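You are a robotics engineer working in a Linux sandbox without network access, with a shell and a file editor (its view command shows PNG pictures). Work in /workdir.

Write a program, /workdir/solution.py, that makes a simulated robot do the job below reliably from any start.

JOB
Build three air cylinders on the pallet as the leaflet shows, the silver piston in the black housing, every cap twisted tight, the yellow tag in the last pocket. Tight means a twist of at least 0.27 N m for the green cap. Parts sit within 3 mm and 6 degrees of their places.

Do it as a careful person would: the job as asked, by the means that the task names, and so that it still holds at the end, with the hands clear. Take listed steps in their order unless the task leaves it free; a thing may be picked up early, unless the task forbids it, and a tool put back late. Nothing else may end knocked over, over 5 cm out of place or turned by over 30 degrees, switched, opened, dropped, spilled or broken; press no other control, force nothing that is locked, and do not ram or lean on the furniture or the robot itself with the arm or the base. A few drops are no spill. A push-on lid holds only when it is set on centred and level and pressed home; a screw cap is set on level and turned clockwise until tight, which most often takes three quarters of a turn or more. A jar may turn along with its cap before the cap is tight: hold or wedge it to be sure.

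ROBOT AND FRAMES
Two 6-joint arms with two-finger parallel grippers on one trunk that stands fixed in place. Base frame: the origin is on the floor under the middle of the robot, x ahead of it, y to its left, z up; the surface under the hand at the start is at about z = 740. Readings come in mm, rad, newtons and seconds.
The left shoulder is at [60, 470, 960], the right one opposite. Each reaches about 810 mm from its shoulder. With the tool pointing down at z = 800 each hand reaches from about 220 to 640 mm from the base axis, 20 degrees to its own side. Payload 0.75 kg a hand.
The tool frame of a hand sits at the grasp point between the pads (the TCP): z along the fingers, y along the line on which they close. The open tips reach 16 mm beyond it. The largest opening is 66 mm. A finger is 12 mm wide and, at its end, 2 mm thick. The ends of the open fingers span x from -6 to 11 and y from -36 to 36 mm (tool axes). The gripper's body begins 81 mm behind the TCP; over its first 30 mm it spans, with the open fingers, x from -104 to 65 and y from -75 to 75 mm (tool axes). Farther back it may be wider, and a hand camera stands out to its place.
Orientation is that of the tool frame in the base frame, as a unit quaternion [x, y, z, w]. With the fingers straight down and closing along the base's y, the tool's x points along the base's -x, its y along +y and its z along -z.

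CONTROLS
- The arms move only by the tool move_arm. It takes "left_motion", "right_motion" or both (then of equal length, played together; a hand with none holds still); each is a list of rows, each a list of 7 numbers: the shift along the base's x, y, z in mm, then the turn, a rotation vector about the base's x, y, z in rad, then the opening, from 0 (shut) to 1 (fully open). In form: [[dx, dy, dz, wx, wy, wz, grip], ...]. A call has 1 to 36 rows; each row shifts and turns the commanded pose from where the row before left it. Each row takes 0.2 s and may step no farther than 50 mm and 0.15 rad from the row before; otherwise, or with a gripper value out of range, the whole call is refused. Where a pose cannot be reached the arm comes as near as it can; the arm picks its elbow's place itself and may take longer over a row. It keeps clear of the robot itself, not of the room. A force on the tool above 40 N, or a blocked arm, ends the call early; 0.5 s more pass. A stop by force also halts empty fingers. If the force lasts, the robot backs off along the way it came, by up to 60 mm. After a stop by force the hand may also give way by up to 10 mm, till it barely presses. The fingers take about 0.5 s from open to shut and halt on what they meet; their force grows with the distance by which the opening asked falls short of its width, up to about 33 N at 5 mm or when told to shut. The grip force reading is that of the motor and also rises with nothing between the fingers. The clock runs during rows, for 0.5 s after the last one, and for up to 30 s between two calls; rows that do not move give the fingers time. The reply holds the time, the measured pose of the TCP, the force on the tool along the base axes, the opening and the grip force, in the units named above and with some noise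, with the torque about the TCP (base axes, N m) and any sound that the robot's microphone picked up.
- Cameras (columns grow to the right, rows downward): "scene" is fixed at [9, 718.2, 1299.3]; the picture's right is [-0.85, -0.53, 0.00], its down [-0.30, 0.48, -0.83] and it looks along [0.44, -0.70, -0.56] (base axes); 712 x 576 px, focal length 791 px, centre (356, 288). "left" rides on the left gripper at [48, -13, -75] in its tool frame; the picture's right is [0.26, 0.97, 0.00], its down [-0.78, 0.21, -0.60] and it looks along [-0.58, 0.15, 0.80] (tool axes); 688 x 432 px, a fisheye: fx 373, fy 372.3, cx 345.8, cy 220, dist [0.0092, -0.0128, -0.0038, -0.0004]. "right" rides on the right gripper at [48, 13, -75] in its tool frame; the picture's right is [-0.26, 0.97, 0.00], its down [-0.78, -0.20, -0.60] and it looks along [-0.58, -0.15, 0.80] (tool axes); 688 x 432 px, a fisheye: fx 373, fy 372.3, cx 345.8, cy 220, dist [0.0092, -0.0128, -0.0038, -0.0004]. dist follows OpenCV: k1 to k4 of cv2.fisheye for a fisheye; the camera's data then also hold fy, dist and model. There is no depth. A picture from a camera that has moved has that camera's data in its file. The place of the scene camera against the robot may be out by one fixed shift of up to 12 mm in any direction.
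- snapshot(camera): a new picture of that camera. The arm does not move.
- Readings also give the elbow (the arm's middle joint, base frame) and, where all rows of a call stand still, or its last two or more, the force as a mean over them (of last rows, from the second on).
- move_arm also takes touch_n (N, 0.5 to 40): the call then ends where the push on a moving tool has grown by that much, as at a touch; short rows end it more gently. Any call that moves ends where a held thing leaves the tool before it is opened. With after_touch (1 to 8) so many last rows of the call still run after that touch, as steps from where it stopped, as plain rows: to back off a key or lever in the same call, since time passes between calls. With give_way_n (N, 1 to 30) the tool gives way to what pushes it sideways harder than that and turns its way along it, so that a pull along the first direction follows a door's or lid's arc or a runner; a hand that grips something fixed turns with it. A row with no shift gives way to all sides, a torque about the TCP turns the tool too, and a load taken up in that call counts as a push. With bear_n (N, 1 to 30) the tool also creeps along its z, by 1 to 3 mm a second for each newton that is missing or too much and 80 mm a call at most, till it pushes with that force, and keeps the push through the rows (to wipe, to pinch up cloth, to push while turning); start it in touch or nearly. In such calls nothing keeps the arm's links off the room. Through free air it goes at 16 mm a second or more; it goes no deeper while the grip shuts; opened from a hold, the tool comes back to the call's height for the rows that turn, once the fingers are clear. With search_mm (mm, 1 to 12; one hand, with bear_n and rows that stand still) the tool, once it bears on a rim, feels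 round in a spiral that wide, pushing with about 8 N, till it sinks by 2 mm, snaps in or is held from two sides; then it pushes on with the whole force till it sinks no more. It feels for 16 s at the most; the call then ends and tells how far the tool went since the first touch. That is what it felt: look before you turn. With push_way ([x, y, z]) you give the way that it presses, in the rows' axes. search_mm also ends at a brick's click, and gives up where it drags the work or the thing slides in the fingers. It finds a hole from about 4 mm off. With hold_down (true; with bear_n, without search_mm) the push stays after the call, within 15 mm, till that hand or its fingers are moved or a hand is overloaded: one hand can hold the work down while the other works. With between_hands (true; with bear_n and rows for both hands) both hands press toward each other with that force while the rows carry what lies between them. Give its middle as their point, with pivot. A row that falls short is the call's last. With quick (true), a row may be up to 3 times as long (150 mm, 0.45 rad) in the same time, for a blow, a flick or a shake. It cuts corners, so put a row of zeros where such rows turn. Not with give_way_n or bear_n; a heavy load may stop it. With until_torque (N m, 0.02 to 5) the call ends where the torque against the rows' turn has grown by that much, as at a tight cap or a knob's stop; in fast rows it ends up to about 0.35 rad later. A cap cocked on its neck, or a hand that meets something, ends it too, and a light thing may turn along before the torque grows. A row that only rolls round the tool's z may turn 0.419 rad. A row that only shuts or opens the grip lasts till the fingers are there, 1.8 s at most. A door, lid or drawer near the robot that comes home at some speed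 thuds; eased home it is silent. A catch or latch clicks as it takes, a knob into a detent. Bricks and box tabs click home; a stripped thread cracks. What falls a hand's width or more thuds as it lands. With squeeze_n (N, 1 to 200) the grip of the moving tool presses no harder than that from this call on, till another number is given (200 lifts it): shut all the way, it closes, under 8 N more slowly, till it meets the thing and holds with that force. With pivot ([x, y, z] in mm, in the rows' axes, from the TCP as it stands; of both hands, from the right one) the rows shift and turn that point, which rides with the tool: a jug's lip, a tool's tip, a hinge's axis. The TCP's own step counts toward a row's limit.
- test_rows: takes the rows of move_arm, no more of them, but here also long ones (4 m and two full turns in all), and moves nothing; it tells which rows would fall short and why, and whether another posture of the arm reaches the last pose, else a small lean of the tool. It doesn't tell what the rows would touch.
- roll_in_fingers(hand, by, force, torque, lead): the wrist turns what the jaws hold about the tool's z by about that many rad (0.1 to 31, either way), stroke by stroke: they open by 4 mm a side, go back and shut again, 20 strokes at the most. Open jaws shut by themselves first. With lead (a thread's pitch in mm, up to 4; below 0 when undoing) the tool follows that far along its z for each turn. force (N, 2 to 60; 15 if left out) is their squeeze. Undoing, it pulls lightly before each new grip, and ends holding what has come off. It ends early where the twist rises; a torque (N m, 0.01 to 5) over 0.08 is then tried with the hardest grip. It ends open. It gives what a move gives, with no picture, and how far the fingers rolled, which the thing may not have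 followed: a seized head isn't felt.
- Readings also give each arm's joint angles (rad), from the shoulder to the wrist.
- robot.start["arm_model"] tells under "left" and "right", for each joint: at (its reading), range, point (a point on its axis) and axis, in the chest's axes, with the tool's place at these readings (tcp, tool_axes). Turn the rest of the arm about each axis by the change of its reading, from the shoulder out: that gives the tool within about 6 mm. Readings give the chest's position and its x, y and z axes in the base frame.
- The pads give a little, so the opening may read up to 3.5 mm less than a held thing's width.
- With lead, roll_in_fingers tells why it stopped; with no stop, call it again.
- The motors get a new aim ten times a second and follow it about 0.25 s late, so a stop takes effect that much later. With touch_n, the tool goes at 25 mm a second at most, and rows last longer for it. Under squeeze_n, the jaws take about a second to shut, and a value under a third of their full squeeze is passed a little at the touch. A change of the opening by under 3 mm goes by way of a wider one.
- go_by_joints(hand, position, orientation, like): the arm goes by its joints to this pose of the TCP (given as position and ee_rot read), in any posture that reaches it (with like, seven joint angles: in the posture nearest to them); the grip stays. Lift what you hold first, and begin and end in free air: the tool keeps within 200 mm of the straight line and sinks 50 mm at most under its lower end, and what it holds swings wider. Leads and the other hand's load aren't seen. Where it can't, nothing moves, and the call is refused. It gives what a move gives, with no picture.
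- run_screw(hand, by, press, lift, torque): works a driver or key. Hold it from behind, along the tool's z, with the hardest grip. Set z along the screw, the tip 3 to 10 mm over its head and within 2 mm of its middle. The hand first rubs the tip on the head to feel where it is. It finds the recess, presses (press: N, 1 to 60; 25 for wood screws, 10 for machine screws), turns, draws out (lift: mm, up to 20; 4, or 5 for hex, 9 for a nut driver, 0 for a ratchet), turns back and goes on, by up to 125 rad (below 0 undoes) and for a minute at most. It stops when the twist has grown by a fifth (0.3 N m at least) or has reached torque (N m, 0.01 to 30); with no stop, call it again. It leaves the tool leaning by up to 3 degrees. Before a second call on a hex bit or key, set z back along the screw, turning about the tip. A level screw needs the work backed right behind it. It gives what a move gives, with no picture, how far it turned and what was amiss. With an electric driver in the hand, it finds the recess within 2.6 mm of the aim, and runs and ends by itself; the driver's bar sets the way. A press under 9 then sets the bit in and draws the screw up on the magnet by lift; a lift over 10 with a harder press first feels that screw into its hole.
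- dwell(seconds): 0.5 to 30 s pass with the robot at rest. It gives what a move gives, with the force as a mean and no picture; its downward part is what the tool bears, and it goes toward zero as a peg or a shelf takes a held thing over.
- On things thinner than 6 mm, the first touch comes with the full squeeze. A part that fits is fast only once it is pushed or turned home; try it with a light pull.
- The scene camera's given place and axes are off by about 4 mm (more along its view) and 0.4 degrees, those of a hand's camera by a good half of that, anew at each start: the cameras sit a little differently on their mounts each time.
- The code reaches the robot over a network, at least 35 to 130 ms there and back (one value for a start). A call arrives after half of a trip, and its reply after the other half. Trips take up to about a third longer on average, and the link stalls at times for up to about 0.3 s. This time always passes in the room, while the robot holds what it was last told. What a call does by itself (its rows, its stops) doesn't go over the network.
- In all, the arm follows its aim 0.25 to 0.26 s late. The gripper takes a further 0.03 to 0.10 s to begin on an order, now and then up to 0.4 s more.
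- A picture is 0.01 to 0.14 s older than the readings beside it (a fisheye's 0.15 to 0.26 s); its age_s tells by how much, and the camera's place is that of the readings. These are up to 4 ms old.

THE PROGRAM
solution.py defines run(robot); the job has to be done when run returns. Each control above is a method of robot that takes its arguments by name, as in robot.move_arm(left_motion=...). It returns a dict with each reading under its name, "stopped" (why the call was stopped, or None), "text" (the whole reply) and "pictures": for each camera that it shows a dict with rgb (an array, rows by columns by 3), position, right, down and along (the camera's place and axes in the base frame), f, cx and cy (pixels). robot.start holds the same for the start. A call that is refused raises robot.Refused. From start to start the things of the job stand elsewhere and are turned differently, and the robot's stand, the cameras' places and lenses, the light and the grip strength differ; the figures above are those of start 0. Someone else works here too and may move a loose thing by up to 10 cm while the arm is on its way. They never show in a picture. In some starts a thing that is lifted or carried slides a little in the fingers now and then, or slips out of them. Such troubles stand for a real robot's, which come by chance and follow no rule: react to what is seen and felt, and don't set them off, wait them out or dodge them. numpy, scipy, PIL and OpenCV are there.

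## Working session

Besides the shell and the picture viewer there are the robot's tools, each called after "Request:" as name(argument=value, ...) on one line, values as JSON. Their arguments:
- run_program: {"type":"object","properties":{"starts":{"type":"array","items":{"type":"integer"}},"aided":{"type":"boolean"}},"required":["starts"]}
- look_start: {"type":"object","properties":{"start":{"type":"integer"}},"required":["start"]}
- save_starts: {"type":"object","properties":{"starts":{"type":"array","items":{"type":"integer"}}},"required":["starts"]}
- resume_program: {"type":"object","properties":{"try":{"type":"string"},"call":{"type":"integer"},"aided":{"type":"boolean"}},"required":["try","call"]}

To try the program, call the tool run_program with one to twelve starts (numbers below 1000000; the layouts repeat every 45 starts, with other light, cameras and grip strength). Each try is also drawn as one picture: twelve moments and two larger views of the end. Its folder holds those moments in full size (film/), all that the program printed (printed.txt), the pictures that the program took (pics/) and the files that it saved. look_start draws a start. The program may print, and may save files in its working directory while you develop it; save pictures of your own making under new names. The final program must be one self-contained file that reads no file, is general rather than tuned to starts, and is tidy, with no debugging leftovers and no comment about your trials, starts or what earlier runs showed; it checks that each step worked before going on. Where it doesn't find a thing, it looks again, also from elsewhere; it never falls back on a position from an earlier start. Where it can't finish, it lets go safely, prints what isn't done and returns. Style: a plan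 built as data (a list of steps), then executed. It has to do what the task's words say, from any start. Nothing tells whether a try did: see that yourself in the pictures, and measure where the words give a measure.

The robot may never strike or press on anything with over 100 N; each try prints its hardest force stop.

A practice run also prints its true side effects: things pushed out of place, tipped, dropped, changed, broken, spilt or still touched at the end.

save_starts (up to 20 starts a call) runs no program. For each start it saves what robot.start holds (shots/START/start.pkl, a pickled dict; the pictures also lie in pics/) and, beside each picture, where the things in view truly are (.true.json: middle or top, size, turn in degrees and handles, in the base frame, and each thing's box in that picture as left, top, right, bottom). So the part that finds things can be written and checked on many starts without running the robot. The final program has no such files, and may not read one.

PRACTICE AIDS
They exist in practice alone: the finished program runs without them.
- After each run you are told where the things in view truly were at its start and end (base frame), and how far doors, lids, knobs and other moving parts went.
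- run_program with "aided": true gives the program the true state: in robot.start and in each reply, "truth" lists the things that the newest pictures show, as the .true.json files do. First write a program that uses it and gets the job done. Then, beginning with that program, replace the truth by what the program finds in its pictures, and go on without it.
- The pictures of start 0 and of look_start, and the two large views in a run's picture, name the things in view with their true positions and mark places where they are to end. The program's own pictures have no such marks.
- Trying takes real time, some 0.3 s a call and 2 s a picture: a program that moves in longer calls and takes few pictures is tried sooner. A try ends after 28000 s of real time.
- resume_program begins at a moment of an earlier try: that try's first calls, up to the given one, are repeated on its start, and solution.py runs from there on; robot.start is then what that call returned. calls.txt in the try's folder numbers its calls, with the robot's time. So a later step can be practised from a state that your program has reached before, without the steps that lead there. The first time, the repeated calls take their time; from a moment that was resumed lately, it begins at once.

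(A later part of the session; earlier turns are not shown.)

```bash
cd /workdir; cat src/f_room.py src/g_survey.py src/h_bench.py
```

```text
# ---------------------------------------------------------------------------- room to move

def box_corners(x, y, z):
    return np.array(list(itertools.product(x, y, z)), float)


def along_edges(corners, step):
    """Points along the edges of the convex body with these corners."""
    edges = {tuple(sorted(pair)) for face in ConvexHull(corners).simplices for pair in itertools.combinations(face, 2)}
    return np.concatenate([np.linspace(corners[a], corners[b], int(2 + norm(corners[a] - corners[b]) / step))
                           for a, b in edges])


@functools.lru_cache(None)
def hand_points(side, opening):
    """Points on the fingers, their seats, the rail, the motor, both cameras and the wrist, in the tool's frame."""
    seat = box_corners((-20, 20), (0, 28), (-78, -58))
    fingers = [along_edges(body, step) for part, step in ((FINGER_BODY, 4), (FINGER_ROOT, 10), (seat, 16))
               for body in on_both_fingers(part, opening)]
    rail = np.r_[box_corners((-18, 18), (-75, 75), (-101, -78)), box_corners((-33, 33), (-30, 30), (-101, -78))]
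    bodies = [rail, box_corners((-60, 15), (-16, 16), (-137, -100)), box_corners((-110, -58), (-25, 25), (-142, -100)),
              box_corners((30, 65), (-24 * side, -2 * side), (-96, -73)), box_corners((-35, 35), (-35, 35), (-230, -140))]
    return np.unique(np.concatenate(fingers + [along_edges(body, 16) for body in bodies]).round(1), axis=0)


@dataclass
class Block:
    """Something that stands in the way: an upright box with rounded corners, or a cylinder."""
    centre: np.ndarray
    top: float
    radius: float = 0.0
    half: tuple = (0.0, 0.0)
    yaw: float = 0.0

    @property
    def row(self):
        return [*self.centre[:2], *self.half, self.yaw, self.radius, self.top]

    def aside(self, points):
        """How far each point lies beside it."""
        return beside(points, *self.row[:-1])


def beside(points, x, y, half_x, half_y, yaw, radius):
    local = (points[..., 0] - x + 1j * (points[..., 1] - y)) * np.exp(-1j * yaw)
    along, across = abs(local.real) - half_x, abs(local.imag) - half_y
    return np.hypot(np.maximum(along, 0), np.maximum(across, 0)) + np.minimum(np.maximum(along, across), 0) - radius


def distances(points, blocks):
    """The distance of each point from each of the blocks, which are given as rows."""
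    aside, above = beside(points[:, None], *blocks.T[:-1]), points[:, 2:] - blocks[:, -1]
    return np.hypot(np.maximum(aside, 0), np.maximum(above, 0)) + np.minimum(np.maximum(aside, above), 0)

# ---------------------------------------------------------------------------- making out the bench

LEAFLET_LEAN, LEAFLET_LENGTH, LEAFLET_TOP = 26.8 * DEG, 297.0, 1010.0
PALLET_HALF, HOLDER_TOP, PEG_TOP = (86.0, 64.0), 754.0, 761.0
TRUNK = Block(np.zeros(2), 850.0, half=(170.0, 400.0))


def find_leaflet(views, pallet):
    """The frame of the leaflet's board, x across it and y up it: the plane on which its print looks alike in all views."""
    prints = []
    for view in views:
        grey = np.log(view.colour.mean(2) + 0.05)
        detail = cv2.GaussianBlur(grey, (0, 0), 3) - cv2.GaussianBlur(grey, (0, 0), 9)
        prints.append(np.tanh(detail / 0.1) * cv2.erode(np.uint8(view.free), np.ones((21, 21))))
    board = np.mgrid[-240:241:8, 20:170:8, 0:1].reshape(3, -1).T

    def frame(distance, yaw):
        return pose([pallet[0, 3] + distance, pallet[1, 3], TABLE],
                    rot_z(yaw) @ rot_y(LEAFLET_LEAN - np.pi / 2) @ rot_z(-np.pi / 2))

    def likeness(guess):
        pixels = [view.project(carry(frame(*guess), board)) for view in views]
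        seen = np.array([sample(image, at) * view.shows(at) for view, image, at in zip(views, prints, pixels)])
        return np.sum(seen.sum(0) ** 2 - (seen ** 2).sum(0))

    distance, yaw = max(itertools.product(np.arange(60, 300, 8), np.arange(-20, 21, 4) * DEG), key=likeness)
    return frame(*max(itertools.product(distance + np.arange(-6, 7, 2), yaw + np.arange(-3, 4) * DEG), key=likeness))


def colour_map(views, colours, height):
    """For each cell, the share of the views in which it has one of these colours."""
    votes, count = 0, 0
    for view in views:
        covered, shown = mapped(view, np.float32(sum(colour.covers(view.colour) for colour in colours) > 0), height)
        votes, count = votes + covered * shown, count + shown
    return votes / np.maximum(count, 1)


def disc(radius):
    return cv2.getStructuringElement(cv2.MORPH_ELLIPSE, (int(2 * radius / CELL) | 1,) * 2)


def find_holders(views):
    """The teal holders."""
    teal = cv2.morphologyEx(np.uint8(colour_map(views, [TEAL, GREENISH], HOLDER_TOP) > 0.45), cv2.MORPH_CLOSE, disc(18))
    teal = cv2.morphologyEx(teal, cv2.MORPH_OPEN, disc(12))
    holders = []
    for contour in cv2.findContours(teal, cv2.RETR_EXTERNAL, cv2.CHAIN_APPROX_NONE)[0]:
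        centre, size, angle = cv2.minAreaRect(np.float32(MAP[contour[:, 0, 1], contour[:, 0, 0]]))
        if 35 < min(size) < 80 and max(size) > 90:
            holders.append(Block(np.array(centre), HOLDER_TOP, half=np.array(size) / 2, yaw=angle * DEG))
    return holders


def find_cloth(views):
    """Blocks that cover any red thing that is larger than a housing."""
    red = cv2.morphologyEx(np.uint8(colour_map(views, [REDDISH], 770) > 0.4), cv2.MORPH_CLOSE, disc(8))
    red = cv2.morphologyEx(red, cv2.MORPH_OPEN, disc(32))
    inward = CELL * cv2.distanceTransform(red, cv2.DIST_L2, 5)[::20, ::20]
    return [Block(place, TABLE + min(80, 40 + depth), 22) for place, depth in zip(MAP[::20, ::20][inward > 0], inward[inward > 0])]


def likely_places(views, kind, heights, allowed, count):
    """Places on the map where edges of all directions meet the kind's colour, the likeliest first."""
    blur = (0, 0), (0.5 * kind.radius + 2) / CELL
    total, weight = 0, 0.5
    for view in views:
        colours, shown = mapped(view, view.colour, heights + kind.height / 2)
        slope = np.dstack(np.gradient(np.log(colours[..., 2 if kind is SPRING else 1] + 0.05)))
        slope = slope / (norm(slope) + 0.04)[..., None] * cv2.erode(np.uint8(shown), np.ones((3, 3)))[..., None]
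        slope = slope[..., 0] + 1j * slope[..., 1]
        edges, straight = cv2.GaussianBlur(abs(slope) ** 2, *blur), slope ** 2
        knots = edges - np.hypot(cv2.GaussianBlur(straight.real, *blur), cv2.GaussianBlur(straight.imag, *blur))
        total = total + knots * cv2.GaussianBlur(np.float32(kind.colour.covers(colours) & shown), *blur)
        weight = weight + cv2.GaussianBlur(np.float32(shown), *blur) ** 2
    cue = allowed * total / weight
    peaks = (cue == cv2.dilate(cue, disc(kind.radius))) & (cue > max(0.02, 0.12 * cue.max()))
    return MAP[peaks][np.argsort(-cue[peaks])][:count]


# Where each hand takes the pictures of a survey: x, y to its own side, heading to its own side and lean in degrees.
SURVEY = {"left": [(250, 280, -15, -10), (380, 280, -5, -10), (500, 220, -45, -5), (400, 100, -10, -10), (250, 110, 5, -10)],
          "right": [(250, 210, -15, -10), (380, 210, -5, -10), (500, 150, -45, -5), (400, 40, -10, -10), (250, 50, 5, -10)]}
SURVEY_HEIGHT, TRAVEL_HEIGHT, LOOKOUT_HEIGHT = 940.0, 838.0, 812.0


class Bench:
    """The robot's two arms and all that is known about the things in front of it."""

    def __init__(self, robot, kinds):
        self.arms = [Arm(robot, "right"), Arm(robot, "left")]
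        self.arms[0].other, self.arms[1].other = self.arms[::-1]
        self.calibration = Calibration(self.arms)
        self.wanted = list(kinds)
        self.loose, self.holders, self.cloth = [], [], []
        self.filled = {pocket: [] for pocket in POCKETS}
        self.ledges = {pocket: (0.0, 0.0) for pocket in POCKETS}  # how clearly they were seen, and their yaw on the pallet
        self.leaflet = self.area = None
        self.parked, self.tight, self.misses, self.failures = set(), set(), [], []

    # ---- room

    @property
    def pallet(self):
        return self.calibration.pallet

    @property
    def pallet_block(self):
        return Block(self.pallet[:3, 3], PALLET_TOP, half=PALLET_HALF, yaw=yaw_of(self.pallet))

    def pocket(self, name):
        return carry(self.pallet, [*POCKETS[name], 0])

    def gaps(self, pocket):
        """The yaw of the gaps between the ledges of the housing in this pocket, up to a third of a turn."""
        return yaw_of(self.pallet) + self.ledges[pocket][1] + THIRD / 2

    def top_in(self, pocket):
        return PALLET_TOP + max([kind.seat + kind.height for kind in self.filled[pocket]], default=0)

    def blocks(self, but=()):
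        """All that is in the way, but for these parts and for what stands in these pockets."""
        blocks = [TRUNK, self.pallet_block, *self.holders, *self.cloth]
        blocks += [Block(holder.centre, PEG_TOP, 4, np.where(holder.half > 40, holder.half - 15, 0), holder.yaw)
                   for holder in self.holders]
        blocks += [Block(self.pocket(name), self.top_in(name), RADIUS) for name in POCKETS
                   if self.filled[name] and name not in but]
        for part in self.loose:
            if part not in but:
                size = part.kind.radius if part.upright else np.hypot(part.kind.radius, part.kind.height / 2)
                blocks.append(Block(part.middle, 2 * part.middle[2] - part.level + 4 * (not part.upright), size + 1))
        return np.array([block.row for block in blocks])

    def clearance(self, arm, tool, opening, blocks):
        """How near the hand comes to anything, less an allowance that grows toward its wrist."""
        local = hand_points(arm.side, round(opening))
        points, behind = carry(tool, local), TIP[2] - local[:, 2]
        room = np.maximum((points - self.leaflet[:3, 3]) @ self.leaflet[:3, 2], points[:, 2] - LEAFLET_TOP) - 4
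        room = np.where(behind > 35, np.minimum(room, points[:, 2] - TABLE), room)
        near = blocks[distances(points[::8], blocks).min(0) < 50]
        if len(near):
            low = points[:, 2] < near[:, -1].max() + 15
            room[low] = np.minimum(room[low], distances(points[low], near).min(1))
        return np.min(room - np.minimum(0.05 * behind, 5))

    def free_spots(self, part, count=9):
        """Places on the bare table, well apart, at which this part can be set down."""
        cells = MAP[::6, ::6].reshape(-1, 2)
        room = beside(cells[:, None], *self.blocks([part]).T[:-1]).min(1)
        room = np.minimum(room, -(cells - self.leaflet[:2, 3]) @ unit(self.leaflet[:2, 1]) - 15) - part.kind.radius
        room[(cells @ self.area[:, :2].T + self.area[:, 2]).max(1) > 0] = 0
        liking = np.where(room > 12, np.minimum(room, 50) - 0.04 * norm(cells - [350, 0]), -np.inf)
        spots = []
        while len(spots) < count and liking.max() > -np.inf:
            spots.append(np.r_[cells[np.argmax(liking)], TABLE])
            liking[norm(cells - spots[-1][:2]) < 55] = -np.inf
        return spots

    # ---- getting about

    def travel(self, arm, goal, rest=1, alone=True):
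        """Takes the hand up, over everything and down to the goal, once the other hand is out of the way."""
        if alone:
            self.park(arm.other)
        self.parked.discard(arm)
        for height, bow in ((0, 0), (30, 30), (70, 70)):
            up, across, down = arm.route(goal, TRAVEL_HEIGHT + height, bow)
            if self.leaflet is None or all(self.clearance(arm, arm.forward(joints), 66, np.array([TRUNK.row])) > 4 for joints in across):
                break
        path = [arm.backward(arm.read)]
        for joints in up + across + down:
            if abs(joints - path[-1]).max() > 1e-4:
                path.append(joints)
        if path[1:]:
            arm.follow(path[1:], rest)

    def park(self, arm):
        if arm not in self.parked:
            self.travel(arm, pose([270, 400 * arm.side, 1000], tool_axes(-15 * DEG * arm.side, 0)), rest=0, alone=False)
            self.parked.add(arm)

    # ---- looking

    def look(self, arm):
        view = arm.look()
        self.calibration.follow(view)
        view.screens = self.holders + [self.pallet_block]
        return view

    def see_pallet(self, view, least=30):
        """Corrects the pallet's pose and the arm's errors by what the view shows of the pallet."""
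        bare = copy.copy(view)
        for name in POCKETS:
            if self.filled[name]:
                bare.hide(self.pocket(name) + np.r_[ring(RADIUS, 0), ring(RADIUS, self.top_in(name) - PALLET_TOP)], 3)
        fit = self.calibration.learn(bare, pallet_outline([name for name in POCKETS if not self.filled[name]]), least=least)
        view.camera = bare.camera
        return fit

    def see_pocket(self, view, pocket):
        """The middle of the pocket, or that of the housing in it, at the level of the pallet's top."""
        self.calibration.loosen_pallet(0.5, 0.3 * DEG)
        dev.keep('pocket', view, pocket=pocket, pallet=self.pallet, filled={k: [x.name for x in v] for k, v in self.filled.items()})  #DBG
        seen = self.see_pallet(view)
        kind = (self.filled[pocket] + [POCKET])[0]
        score, fit = locate(view, kind, pose(self.pocket(pocket) + kind.seat * UP), 4 if seen and kind is POCKET else 12,
                            0.4 if seen else 1.0, 0.003)
        middle = fit.frame[:3, 3] - kind.seat * UP
        dev.log('  pocket', seen and (seen.matched, seen.shown), '%.2f' % score, fit.matched, fit.shown, middle - self.pocket(pocket), self.calibration.state[:3] * [1, 1, 57.3])  #DBG
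        if fit.matched < 20 or fit.share < 0.3:
            if seen and kind is POCKET:
                return self.pocket(pocket)
            raise Setback(f"the {pocket} pocket is not to be seen")
        self.calibration.follow_pallet(self.pocket(pocket), middle)
        return middle

    def sits(self, view, kind, pocket):
        """Whether the view shows the part in its place; a cap may still stand proud. Also notes the housing's ledges."""
        bare, outer = copy.copy(view), self.filled[pocket][0] if kind.drop else kind
        bare.hide(self.pocket(pocket) + np.r_[ring(RADIUS, 0), ring(RADIUS, CYLINDER_HEIGHT + PROUD)], 3)
        self.calibration.loosen_pallet(0.5, 0.3 * DEG)
        seen = self.see_pallet(bare)
        view.camera = bare.camera
        expected = pose(self.pocket(pocket) + outer.seat * UP)
        score, fit = locate(view, outer, expected, 10, 1.5, 0.06 if kind is CAP else 0.03, (0, PROUD))
        off, coloured = twist_between(expected, fit.frame), 1.0
        if kind.drop:
            shifts = np.mgrid[-2.5:2.6:0.5, -2.5:2.6:0.5, 0:1].reshape(3, -1).T
            crown = view.project(carry(fit.frame, kind.crown + UP * (kind.seat - outer.seat)))
            coloured = kind.colour.covers(sample(view.colour, crown + view.drift(fit.frame[:3, 3], shifts))).mean(1).max()
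        if outer.height == HOUSING_HEIGHT:
            yaw, clear = turn_of_marks(view, fit.frame, 16.3, HOUSING_HEIGHT, 11)
            self.ledges[pocket] = max(self.ledges[pocket], (clear, yaw - yaw_of(self.pallet)))
        dev.log(dev.n(), ' check', kind.name, seen and (seen.matched, seen.shown), '%.2f' % score, fit.matched, fit.shown, off * [1, 1, 1, 57, 57, 57], '%.2f' % coloured, dev.theta(expected[:3, 3]) if kind in (CAP, CYLINDER) else dev.near(expected[:3, 3], 35))  #DBG
        dev.keep('check', view, kind=kind.name, outer=outer.name, expected=expected, frame=fit.frame)  #DBG
        aside, higher, tilt = (7, PROUD + 2.5, 11 * DEG) if kind is CAP else (10 if kind.drop else 5, 2.2, 3.5 * DEG)
        return (fit.share > 0.4 and norm(off[:2]) < aside and off[2] < higher and norm(off[3:5]) < tilt
                and coloured > 0.7)

    def overheads(self, pocket):
        """Hands with poses from which their cameras look steeply into the pocket, the easiest first."""
        target, options = self.pocket(pocket) + UP * HOUSING_HEIGHT, []
        for arm, swing in itertools.product(self.arms, (0, -40, 40)):
            tools = [pose(target - axes @ (TIP + [-5, 0, 35]), axes)
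                     for axes in (tool_axes(arm.bearing(target) + swing * DEG, lean * DEG) for lean in (0, 10, 20))]
            options.append((arm, min(tools, key=arm.strain)))
        blocks = self.blocks()
        return sorted(options, key=lambda option: option[0].strain(option[1]) + 30 * (self.clearance(*option, 66, blocks) < 3))

    def vantage(self, view, swing):
        """A pose from which the hand that took this view sees the most of the pallet."""
        arm, probe, centre = view.arm, copy.copy(view), self.pallet[:3, 3]
        points = carry(self.pallet, pallet_outline(POCKETS)[:, 0])
        heading = arm.bearing(centre) + swing

        def worth(tool):
            probe.camera = tool @ arm.mount
            if tool[0, 3] < 235 or arm.strain(tool) > 8:
                return -1
            return probe.shows(probe.project(points), 25).mean() * (probe.eye - centre)[2] / norm(probe.eye - centre) ** 1.5

        return max((pose([*(centre - back * rot_z(heading)[:, 0])[:2], height], tool_axes(heading, lean * DEG))
                    for back in range(20, 280, 20) for height in (880, 910) for lean in (-10, 0, 10, 20)), key=worth)

    def find_pallet(self, views):
        """Finds the pallet in the views, then looks at it closely with each hand. Returns these further views."""
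        score, guess = spot_pallet(views, 18)
        if score < 3:
            raise Setback("the pallet is not to be seen")
        self.calibration.set_pallet(guess, 15, 5 * DEG)
        closer = []
        for arm in self.arms[::-1]:
            for swing in (25, -25, 0, 45):
                self.travel(arm, self.vantage(next(view for view in views if view.arm is arm), swing * DEG))
                view = self.look(arm)
                score, start = spot_pallet([view], 4, self.pallet)
                if score > 1.5 and self.calibration.learn(view, pallet_outline(POCKETS, label=False), start):
                    closer.append(view)
                dev.log('vantage', arm.name, score, len(closer), self.calibration.state[:3])  #DBG
                if sum(view.arm is arm for view in closer) == 2:
                    break
            else:
                raise Setback(f"the {arm.name} hand does not make out the pallet")
        for view in views + closer:
            view.arm.place(view)
        turned = self.pallet @ pose([0, 0, 0], rot_z(np.pi))
        if print_on_label(views + closer, turned) > print_on_label(views + closer, self.pallet):
            self.calibration.state[2] += np.pi
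        return closer

    def overviews(self, count):
        """Pictures of the whole table by both hands, from slightly other places for each count."""
        views, offset = [], 22 * rot_z(2.4 * count)[:2, 0] * bool(count)
        for arm in self.arms:
            arm.want_opening(MAX_OPENING)
            for x, y, heading, lean in SURVEY[arm.name]:
                self.travel(arm, pose([x + offset[0], arm.side * y + offset[1], SURVEY_HEIGHT],
                                      tool_axes(arm.side * heading * DEG, lean * DEG)))
                views.append(arm.look())
        return views

    def settle(self, views, closer=()):
        """Learns from the views what they show of the pallet, and places them all by what is then known."""
        for view in views:
            self.calibration.follow(view)
            self.see_pallet(view, least=40)
        self.calibration.forget_passing([*views, *closer])

    def note_parts(self, views, kinds):
        """Notes anew where the parts of these kinds lie. What has been missed at a close look counts for less."""
        for view in views:
            view.hide(carry(self.leaflet, box_corners((-320, 320), (0, LEAFLET_LENGTH), (0, 1))), 2)
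            view.hide(carry(self.pallet, pallet_outline([])[:, 0] * [1.1, 1, 1]), 4)
            view.screens = self.holders + [self.pallet_block]
        self.loose = [part for part in self.loose if part.kind not in kinds]
        for kind in sorted(set(kinds), key=lambda kind: (-kind.radius, -kind.least_score, kind.name)):
            parts = self.search(views, kind, self.wanted.count(kind) + 5)
            for part in parts:
                part.score *= 0.6 ** sum(miss.kind is kind and norm(miss.middle - part.middle) < 12 for miss in self.misses if miss)
            self.loose += sorted(parts, key=lambda part: -part.score)[:self.wanted.count(kind)]
        dev.log('loose', *[f'\n  {p.kind.name} {p.middle} tilt {tilt_of(p.frame) / DEG:.0f} {p.score:.2f}' for p in self.loose if p.kind in kinds])  #DBG

    def survey(self, attempt):
        """Makes out the fingers, the pallet, the leaflet, the holders and the parts."""
        views = self.overviews(attempt)
        for arm in self.arms:
            arm.find_fingers([view for view in views if view.arm is arm])
        closer = self.find_pallet(views)
        self.settle(views, closer)
        views += closer
        self.leaflet = find_leaflet(views, self.pallet)
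        for view in views:
            view.hide(carry(self.leaflet, box_corners((-320, 320), (0, LEAFLET_LENGTH), (0, 1))), 2)
        self.holders, self.cloth = find_holders(views), find_cloth(views)
        self.note_parts(views, self.wanted)
        self.area = ConvexHull([part.middle[:2] for part in self.loose if part.score > 0.4]
                               + list(carry(self.pallet, ring(100, 0))[:, :2])).equations

    def look_again(self, kind, missed):
        """Looks over the table for the parts of this kind, after one was not where it was thought to be."""
        self.misses.append(missed)
        views = self.overviews(len(self.misses))
        self.calibration.loosen_pallet(1, 0.5 * DEG)
        self.settle(views)
        self.note_parts(views, [kind])

    def levels_at(self, place, kind):
        """The heights on which a part near this place may rest."""
        off_holder = min([holder.aside(place) for holder in self.holders], default=99)
        off_pallet = self.pallet_block.aside(place)
        return ([TABLE] * int(off_holder > -10 and off_pallet > -12) + [PALLET_TOP] * int(off_pallet < 3)
                + [PEG_TOP if kind is CAP else HOLDER_TOP] * int(off_holder < 4))

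    def search(self, views, kind, count, within=None):
        """The parts of this kind that the views show, the surest first, where no other thing is known to be."""
        heights, allowed = np.full(MAP.shape[:2], TABLE), (MAP - self.leaflet[:2, 3]) @ self.leaflet[:2, 1] < 0
        for block in self.holders + [self.pallet_block]:
            heights[block.aside(MAP) < 0] = block.top
        taken = [Block(self.pocket(name), 0, RADIUS + 4) for name in POCKETS if self.filled[name]]
        taken += [Block(part.middle, 0, part.kind.radius + 3) for part in self.loose
                  if part.kind is not kind and part.score > 0.4]
        allowed &= TRUNK.aside(MAP) > 8
        if within is not None:
            allowed &= within.aside(MAP) < 0
        for block in taken:
            allowed &= block.aside(MAP) > 0
        found = []
        for place in likely_places(views, kind, heights, allowed, count):
            levels = self.levels_at(place, kind)
            spot = np.r_[place, levels[0] + kind.height / 2]
            near = sorted((view for view in views if view.shows(view.project(spot), 8)
                           and norm(spot - view.eye) < 2 * (view.eye - spot)[2]), key=lambda view: norm(spot - view.eye))[:4]
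            if near:
                score, frame, level = max(((*best_frame(near, kind, kind.postures(place, level, spins=1),
                                                        4 if kind is SPRING else 11), level) for level in levels),
                                          key=lambda result: result[0])
                part = Part(kind, frame, level, score)
                if score > kind.least_score and all(block.aside(part.middle) > 0 for block in taken):
                    found.append(part)
        found.sort(key=lambda part: -part.score)
        return [part for k, part in enumerate(found)
                if all(norm(part.middle - other.middle) > 1.7 * kind.radius for other in found[:k])]
```

```bash
cd /workdir; cat src/i_planner.py src/j_handling.py
```

```text
# ---------------------------------------------------------------------------- choosing how to move a part

LEANS, LYING_LEANS = np.arange(-20, 41, 10) * DEG, np.arange(-40, 51, 10) * DEG
HEADINGS = np.arange(0, 360, 15) * DEG
FINE_LEANS, FINE_HEADINGS = np.arange(-25, 56, 5) * DEG, np.arange(0, 360, 5) * DEG
GAP = 9.0  # by how much the open fingers are wider than the part
DETOUR = 6.0  # the cost of setting a part down on the way
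RIM = PALLET_TOP - POCKET_DEPTH + HOUSING_HEIGHT


def pinch_point(lean):
    """The point of the tips that meets the axis of a standing part: toward their lower corner if they lean."""
    return TIP + [3.5 * np.clip(lean / (30 * DEG), -1, 1), 0, 0]


def tool_at(point, heading, lean):
    axes = tool_axes(heading, lean)
    return pose(point - axes @ pinch_point(lean), axes)


def lowest_tip(tool):
    return carry(tool, FINGER_BODY[:4])[:, 2].min()


@dataclass
class Grasp:
    """A pose of a hand round a part. Its cost is at least that of the arm's posture, and more for want of room."""
    bench: Bench
    blocks: np.ndarray
    arm: Arm
    tool: np.ndarray
    width: float
    entry: float = 0.0  # how far the tips come down beside the part
    extra: float = 0.0

    @property
    def lean(self):
        return heading_and_lean(self.tool)[1]

    def least(self):
        strain = self.arm.strain(self.tool)
        if strain > 25:
            return np.inf
        failures = sum(self.resembles(other) for other in self.bench.failures)
        return strain + self.extra + (self.lean / (28 * DEG)) ** 2 + 4 * failures

    def resembles(self, other):
        twist = twist_between(self.tool, other.tool)
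        return other.arm is self.arm and norm(twist[:3]) < 25 and norm(twist[3:]) < 25 * DEG

    def drift(self):
        """Where the hand is, as seen from this pose, when the tips pass the part's top on their way down."""
        return self.arm.hover(self.tool, self.entry)[:3, 3] - self.tool[:3, 3]

    @property
    def opening(self):
        return min(self.width + GAP + 2 * abs(self.drift @ self.tool[:3, 1]), MAX_OPENING)

    def cost(self):
        tools = [self.tool, shifted(self.tool, self.drift)] if self.entry else [self.tool]
        room = min(self.bench.clearance(self.arm, tool, self.opening, self.blocks) for tool in tools)
        return self.least + (max(7 - room, 0) / 2) ** 2 + 30 * max(0.5 - room, 0) if room > -4 else np.inf


@dataclass
class Move:
    """A part is taken, and put into its pocket or, if there is a spot, down on the table."""
    pick: Grasp = None
    put: Grasp = None
    spot: np.ndarray = None
    extra: float = 0.0

    @property
    def least(self):
        return self.pick.least + self.put.least + self.extra if self.pick else np.inf

    @property
    def cost(self):
        return self.pick.cost + self.put.cost + self.extra if self.pick else np.inf


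def cheapest(options):
    best = Move()
    for option in sorted(options, key=lambda option: option.least):
        if option.least >= best.cost:
            break
        if option.cost < best.cost:
            best = option
    return best


def possible(grasps):
    """Those of the grasps that can be made, the easiest first."""
    return sorted((grasp for grasp in grasps if grasp.least < np.inf and grasp.cost < np.inf), key=lambda grasp: grasp.cost)


class Planner:
    """Finds the easiest next move on a part's way to its pocket."""

    def __init__(self, bench, part, pocket):
        self.bench, self.part, self.pocket, self.kind = bench, part, pocket, part.kind
        self.blocks = bench.blocks(but=[part, pocket] if part.level > PALLET_TOP else [part])
        foot = bench.pocket(pocket) + UP * (self.kind.seat + self.kind.drop)
        self.in_pocket = self.standing_grasps(foot, 0, bench.blocks(but=[part, pocket]))

    def standing_grasps(self, foot, entry, blocks, leans=LEANS, headings=HEADINGS):
        """For each arm and lean, the grasps at all headings."""
        point = foot + UP * (self.kind.height - self.kind.grip_depth)
        return [[Grasp(self.bench, blocks, arm, tool_at(point, heading, lean), self.kind.width, entry)
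                 for heading in headings] for arm in self.bench.arms for lean in leans]

    def lying_grasps(self, frame, level, leans, grips):
        """The grasps on the lying part, with the tips down on what it lies on."""
        along = np.arctan2(frame[1, 2], frame[0, 2])
        for (height, width, askew), heading, lean in itertools.product(grips, (along, along + np.pi), leans):
            axes = tool_axes(heading + askew, lean)
            tool = pose(carry(frame, UP * height) - axes @ TIP, axes)
            tool = shifted(tool, axes[:, 2] * (lowest_tip(tool) - level - 0.5) / np.cos(lean))
            for arm in self.bench.arms:
                yield Grasp(self.bench, self.blocks, arm, tool, width, 2 * self.kind.radius)

    @staticmethod
    def pairings(picks, puts, turns=range(len(HEADINGS))):
        """The picks and puts by the same arm at the same lean, their headings one of these steps apart."""
        return [Move(pick, put_row[(k + step) % len(put_row)]) for pick_row, put_row in zip(picks, puts)
                for k, pick in enumerate(pick_row) if pick.least < np.inf for step in turns]

    @staticmethod
    def from_present_posture(picks):
        """The picks, each dearer by how far the hand has to turn for it."""
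        return [replace(pick, extra=min(1.0, norm(pick.tool[:3, :3] - pick.arm.read[:3, :3]).max() / (30 * DEG)))
                for pick in picks]

    def spots(self):
        """Free spots on the table, each with the grasps there and the cost of going on from it."""
        spots = self.bench.free_spots(self.part)
        tables = [self.standing_grasps(spot, self.kind.grip_depth, self.blocks) for spot in spots]
        return sorted(((spot, table, DETOUR + cheapest(self.pairings(table, self.in_pocket)).cost)
                       for spot, table in zip(spots, tables)), key=lambda row: row[2])

    def next_move(self, detours=True):
        if not self.part.upright:
            return self.move_lying() if detours else Move()
        picks = self.standing_grasps(self.part.frame[:3, 3], self.kind.grip_depth, self.blocks)
        picks = [self.from_present_posture(row) for row in picks]
        turns = range(len(HEADINGS))
        if self.kind is CAP:
            first = round((self.bench.gaps(self.pocket) - yaw_of(self.part.frame)) / HEADINGS[1])
            turns = range(first, first + len(HEADINGS), len(HEADINGS) // 3)
        moves = [cheapest(self.pairings(picks, self.in_pocket, turns))]
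        if detours and moves[0].cost > DETOUR + 3 and self.kind is not CYLINDER:
            moves += [replace(cheapest(self.pairings(picks, table)), spot=spot, extra=onward)
                      for spot, table, onward in self.spots]
            if cheapest(moves).cost > DETOUR + 10:
                picks = sum(self.standing_grasps(self.part.frame[:3, 3], self.kind.grip_depth, self.blocks,
                                                 FINE_LEANS, FINE_HEADINGS), [])
                for pick in possible(self.from_present_posture(picks))[:4]:
                    moves += [move for move, _ in self.set_downs(pick, pick.lean, 0)]
        return cheapest(moves)

    def set_downs(self, pick, lean, extra):
        """The moves that set the part down at the best spots with this lean, each with the part's frame there."""
        held = inverse(pick.tool) @ self.part.frame
        for (spot, _, onward), heading in itertools.product(self.spots[:5], HEADINGS[::2]):
            frame = self.kind.resting(tool_axes(heading, lean) @ held[:3, :3], spot, TABLE)
            put = Grasp(self.bench, self.blocks, pick.arm, frame @ inverse(held), pick.width)
            if lowest_tip(put.tool) > TABLE - 1:
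                yield Move(pick, put, spot, onward + extra), frame

    def way_out(self, load):
        """The easiest move that sets down the part, which this load holds, as it now sits in the fingers."""
        self.part.frame = load.frame
        pick = Grasp(self.bench, self.blocks, load.arm, load.arm.tool, load.width)
        leans = [pick.lean] + [lean for lean in FINE_LEANS if abs(lean - pick.lean) < self.kind.rights_itself]
        moves = [move for lean in leans for move, _ in self.set_downs(pick, lean, (lean - pick.lean) ** 2 * 20)]
        return min(moves, key=lambda move: move.put.cost + min(move.extra, 50), default=Move())

    def move_lying(self):
        """Stands the part up or, where there is no room to take it steeply enough, lays it down elsewhere."""
        kind = self.kind
        picks = possible(self.from_present_posture(
            self.lying_grasps(self.part.frame, self.part.level, LYING_LEANS, kind.lying_grips)))
        moves = []
        for pick, lean in itertools.product(picks, LYING_LEANS):
            tilt = kind.off_upright(tool_axes(0, lean) @ pick.tool[:3, :3].T @ self.part.frame[:3, :3])
            if tilt < kind.rights_itself and pick.width == kind.width:
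                moves += [move for move, _ in self.set_downs(pick, lean, (tilt / (15 * DEG)) ** 2)]
        for pick in picks[:2]:
            if cheapest(moves).cost > pick.cost + 3 * DETOUR + 4:
                for move, frame in self.set_downs(pick, pick.lean, DETOUR + 5):
                    steep = [grasp for grasp in self.lying_grasps(frame, TABLE, LYING_LEANS[-1:], kind.lying_grips[:1])
                             if kind.off_upright(tool_axes(0, LYING_LEANS[0]) @ grasp.tool[:3, :3].T @ frame[:3, :3]) < np.pi / 2]
                    moves.append(replace(move, extra=move.extra + cheapest(steep).cost))
        return cheapest(moves)


# ---------------------------------------------------------------------------- handling a part

# Where a part is tried, from the middle of its place as that is seen.
SEARCH = [np.zeros(3)] * 2 + [1.1 * rot_z(k * 144 * DEG)[:, 0] for k in range(5)]


def backed_off(tool, distance=30.0):
    """The pose drawn back along the fingers by this distance at least, and till they are above all parts."""
    return tool @ pose([0, 0, -max(distance, (LOOKOUT_HEIGHT - lowest_tip(tool)) / -tool[2, 2])])


def with_marks(view, frame):
    """A cap's frame, turned so that its x points at one of its marks."""
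    yaw, clear = turn_of_marks(view, frame, 15, CAP_HEIGHT, 4)
    dev.log('  marks %.0f %.2f' % (yaw / DEG, clear))  #DBG
    return frame @ pose([0, 0, 0], rot_z(yaw - yaw_of(frame))) if clear > 0.3 else frame


def without(view, kind, frame):
    """The view with what this part covers marked as hidden."""
    view = copy.copy(view)
    view.hide(carry(frame, np.concatenate([ring(radius, height) for radius, height in kind.profile])), 4)
    return view


@dataclass
class Load:
    """A part in a hand, with its frame in the tool's."""
    arm: Arm
    part: Part
    held: np.ndarray
    width: float

    @property
    def frame(self):
        return self.arm.tool @ self.held

    def upright_at(self, foot, tool, yaw=None):
        """The pose, turned much like this one, at which the part stands upright with its foot there."""
        axes = turn(np.cross(tool[:3, :3] @ self.held[:3, 2], UP)) @ tool[:3, :3]
        if yaw is not None:
            axes = rot_z(wrap(yaw - yaw_of(axes @ self.held[:3, :3]), THIRD)) @ axes
        return pose(foot - axes @ self.held[:3, 3], axes)

    @property
    def is_held(self):
        return self.width - 3.5 < self.arm.opening < self.width + 2

    def feel(self):
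        if not self.is_held:
            raise Setback(f"the {self.arm.name} hand does not hold the {self.part.kind.name}")

    def see(self, view):
        """Corrects where the part sits in the fingers."""
        self.feel()
        kind, frame = self.part.kind, self.frame
        dev.keep('held', view, kind=kind.name, frame=frame)  #DBG
        score, fit = locate(view, kind, frame, 5, 0.2 if kind.drop else 1.0, 0.025)
        dev.log('  held', kind.name, '%.2f' % score, fit.matched, fit.shown, twist_between(self.held, inverse(self.arm.tool) @ fit.frame) * [1, 1, 1, 57, 57, 57], (inverse(self.arm.tool) @ fit.frame)[:3, 3])  #DBG
        self.held = inverse(self.arm.tool) @ (with_marks(view, fit.frame) if kind is CAP else fit.frame)


class Handler:
    """Takes parts up, sets them down and puts them into their places."""

    def __init__(self, bench):
        self.bench = bench
        self.load = None

    def sight(self, view, part):
        """Finds the part in a close view, near where it is thought to be. Returns whether it is there."""
        kind, places = part.kind, [part.middle]
        dev.keep('sight', view, kind=kind.name, frame=part.frame, level=part.level)  #DBG
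        if kind is SPRING:
            places = likely_places([view], kind, part.level, norm(MAP - part.middle[:2]) < 18, 2)
        score, frame = max((best_frame([view], kind, kind.postures(place, part.level), 4 if kind is SPRING else 13)
                            for place in places), key=lambda result: result[0], default=(0, None))
        dev.log(' sight', kind.name, '%.2f' % score, frame is not None and (kind.middle(frame), kind.middle(frame) - part.middle, round(tilt_of(frame) / DEG)), dev.near(part.middle))  #DBG
        if score > kind.least_score:
            part.frame, part.score = frame, max(part.score, score)
            return self.refine(view, part, 2.0)
        return False

    @staticmethod
    def refine(view, part, doubt):
        if part.kind is CYLINDER:
            fit = locate_capped(view, part.frame, 2 * doubt)
        else:
            fit = refit(view, part.kind, part.frame, doubt, 0.2 if part.kind.drop else doubt,
                        0.003 if part.upright else 0.04, (6, 4, 3, 2.5))
        dev.log('  refine', fit.matched, fit.shown, twist_between(part.frame, fit.frame) * [1, 1, 1, 57, 57, 57], part.kind.middle(fit.frame))  #DBG
        part.frame = with_marks(view, fit.frame) if part.kind is CAP else fit.frame
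        return fit.share > 0.35

    def approach(self, planner):
        """Brings a hand over the part and looks, till what it sees bears the planned move out. None if the part is gone."""
        move, part = planner.next_move(), planner.part
        for _ in range(4):
            if move.cost == np.inf:
                raise Setback(f"there is no way to take the {part.kind.name}")
            dev.log(dev.n(), 'plan', part.kind.name, '%.1f' % move.cost, move.pick.arm.name, np.array(heading_and_lean(move.pick.tool) + heading_and_lean(move.put.tool)) / DEG, move.spot)  #DBG
            arm, lookout = move.pick.arm, backed_off(move.pick.tool)
            arm.want_opening(MAX_OPENING)
            self.bench.travel(arm, lookout)
            if not self.sight(self.bench.look(arm), part):
                self.bench.failures.append(move.pick)
                return None
            move = planner.next_move()
            if move.cost < np.inf and move.pick.arm is arm and norm(twist_between(lookout, move.pick.tool)[3:]) < 18 * DEG:
                return move
        raise Setback(f"the {part.kind.name} looks different from each side")

    def pick(self, part, grasp):
        """Takes the part and lifts it a little. Returns whether the fingers have found it."""
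        arm, seen = grasp.arm, part.middle
        arm.want_opening(grasp.opening)
        arm.move(arm.hover(grasp.tool, grasp.entry + 8), step=15, rest=1)
        if not self.refine(self.bench.look(arm), part, 1.0):
            self.bench.failures.append(grasp)
            raise Setback(f"the {part.kind.name} is no longer under the hand")
        point = pinch_point(grasp.lean)
        target = carry(grasp.tool, point) + part.middle - seen
        arm.line_up(point, target, 0.7)
        path = arm.sink(point, target[2] - 3.5 * (not part.upright))
        arm.drive(arm.course(path), path[-1])
        arm.relax()
        dev.log(dev.n(), ' pick error', carry(arm.tool, point) - target, 'opening %.1f' % arm.opening)  #DBG
        if part.upright and abs(carry(arm.tool, point) - target)[2] > (1.3 if part.kind is CAP else 2.5):
            arm.line_up(point, target, 1.0, by=ELBOW, tries=4)
            arm.relax()
            dev.log(dev.n(), ' pick error', carry(arm.tool, point) - target)  #DBG
        arm.set_opening(0)
        held = inverse(arm.tool) @ part.frame
        held[1, 3] -= part.kind.middle(held)[1]
        dev.log(dev.n(), ' shut %.1f' % arm.opening, held[:3, 3])  #DBG
        self.load = Load(arm, part, held, grasp.width)
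        if not self.load.is_held:
            self.bench.failures.append(grasp)
            self.let_go(grasp.opening)
            return False
        self.bench.loose.remove(part)
        arm.move(shifted(arm.tool, 14 * UP), step=5, trust=0)
        return True

    def let_go(self, opening):
        """Opens the fingers and draws them back to where the camera sees the part."""
        arm, self.load = self.load.arm, None
        arm.relax()
        arm.set_opening(opening)
        tool = arm.tool
        arm.move(shifted(tool, 16 * UP), step=6)
        arm.want_opening(opening)
        arm.move(backed_off(tool, 35))
        arm.set_opening(MAX_OPENING)
        return arm

    def set_down(self, put, spot):
        load, kind = self.load, self.load.part.kind
        self.bench.travel(load.arm, backed_off(put.tool))
        load.see(self.bench.look(load.arm))
        axes = put.tool[:3, :3] @ load.held[:3, :3]
        tool = kind.resting(axes, spot, TABLE) @ inverse(load.held)
        load.arm.move(shifted(tool, 8 * UP), step=15)
        load.arm.move(shifted(tool, -3 * UP), step=3, trust=0)
        dev.log(dev.n(), ' set down', twist_between(tool, load.arm.tool)[:3], 'tilt %.0f' % (tilt_of(load.frame) / DEG), load.arm.force)  #DBG
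        stands = kind.off_upright(axes) < 45 * DEG
        load.part.frame = kind.resting(rot_z(yaw_of(axes)) if stands else axes, spot, TABLE)
        load.part.level = TABLE
        self.bench.loose.append(load.part)
        self.let_go(min(2 * kind.radius + GAP + 4, MAX_OPENING))

    def insert(self, put, pocket):
        """Lowers the load into its place and lets go; where it sticks, tries again round about. Returns the arm."""
        load, arm, kind = self.load, self.load.arm, self.load.part.kind
        yaw = self.bench.gaps(pocket) if kind is CAP else None
        mouth = self.bench.pocket(pocket) + UP * kind.mouth
        for attempt, aside in enumerate(SEARCH):
            lookout = load.upright_at(mouth, put.tool, yaw) @ pose([-10 - 8 * (kind is CAP), 0, -42])
            if attempt:
                arm.move(shifted(arm.tool, 12 * UP), lookout, step=10, rest=1)
                self.bench.calibration.loosen_pallet(1.5, 0.7 * DEG)
            else:
                self.bench.travel(arm, lookout)
            view = self.bench.look(arm)
            bare = without(view, kind, load.frame)
            mouth = self.bench.see_pocket(bare, pocket) + UP * kind.mouth
            view.camera = bare.camera
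            load.see(view)
            aside = aside + dev.offset(kind, pocket)  #DBG
            if self.push_in(load.upright_at(mouth + aside, put.tool, yaw), mouth + aside):
                return self.let_go(put.opening)
        self.bench.failures.append(put)
        raise Setback(f"the {kind.name} does not go in")

    def push_in(self, tool, mouth):
        """Takes the load's foot to the mouth and down from there. Returns whether it may be let go.

        A piston or spring that catches on the edge of the bore slides in once it is free, and a cap is seated later.
        """
        load, arm, kind, foot = self.load, self.load.arm, self.load.part.kind, self.load.held[:3, 3]
        arm.move(arm.hover(tool, 8), step=10)
        lined = arm.line_up(foot, mouth + 0.8 * UP, 0.4)
        dev.log('  lined', lined, (lambda q: arm.place_of(q, foot) - mouth)(arm.sink(foot, mouth[2])[-1]))  #DBG
        path = arm.sink(foot, mouth[2] - (2.5 if kind is CAP else 4), step=3)
        arm.drive(arm.course(path), path[-1], trust=0)
        dev.log('  sunk', load.frame[:3, 3] - mouth, arm.force, 'lean %.0f' % (heading_and_lean(tool)[1] / DEG))  #DBG
        load.feel()
        depth = mouth[2] - load.frame[2, 3]
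        if kind.drop and depth > 2.5:
            rim = mouth[2] - kind.mouth + RIM - PALLET_TOP
            arm.move(shifted(arm.tool, -UP * np.clip(lowest_tip(arm.tool) - rim - 1.5, 0, 9 - depth)), step=2.5, trust=0)
        if kind.mouth:
            return True
        if depth < POCKET_DEPTH - 0.5:
            arm.move(shifted(arm.tool, mouth - load.frame[:3, 3] - UP * (POCKET_DEPTH + 2.5)), step=2.5, trust=0)
        dev.log(dev.n(), ' pushed', kind.name, load.frame[:3, 3] - mouth, arm.force)  #DBG
        return mouth[2] - load.frame[2, 3] > 2.4
```

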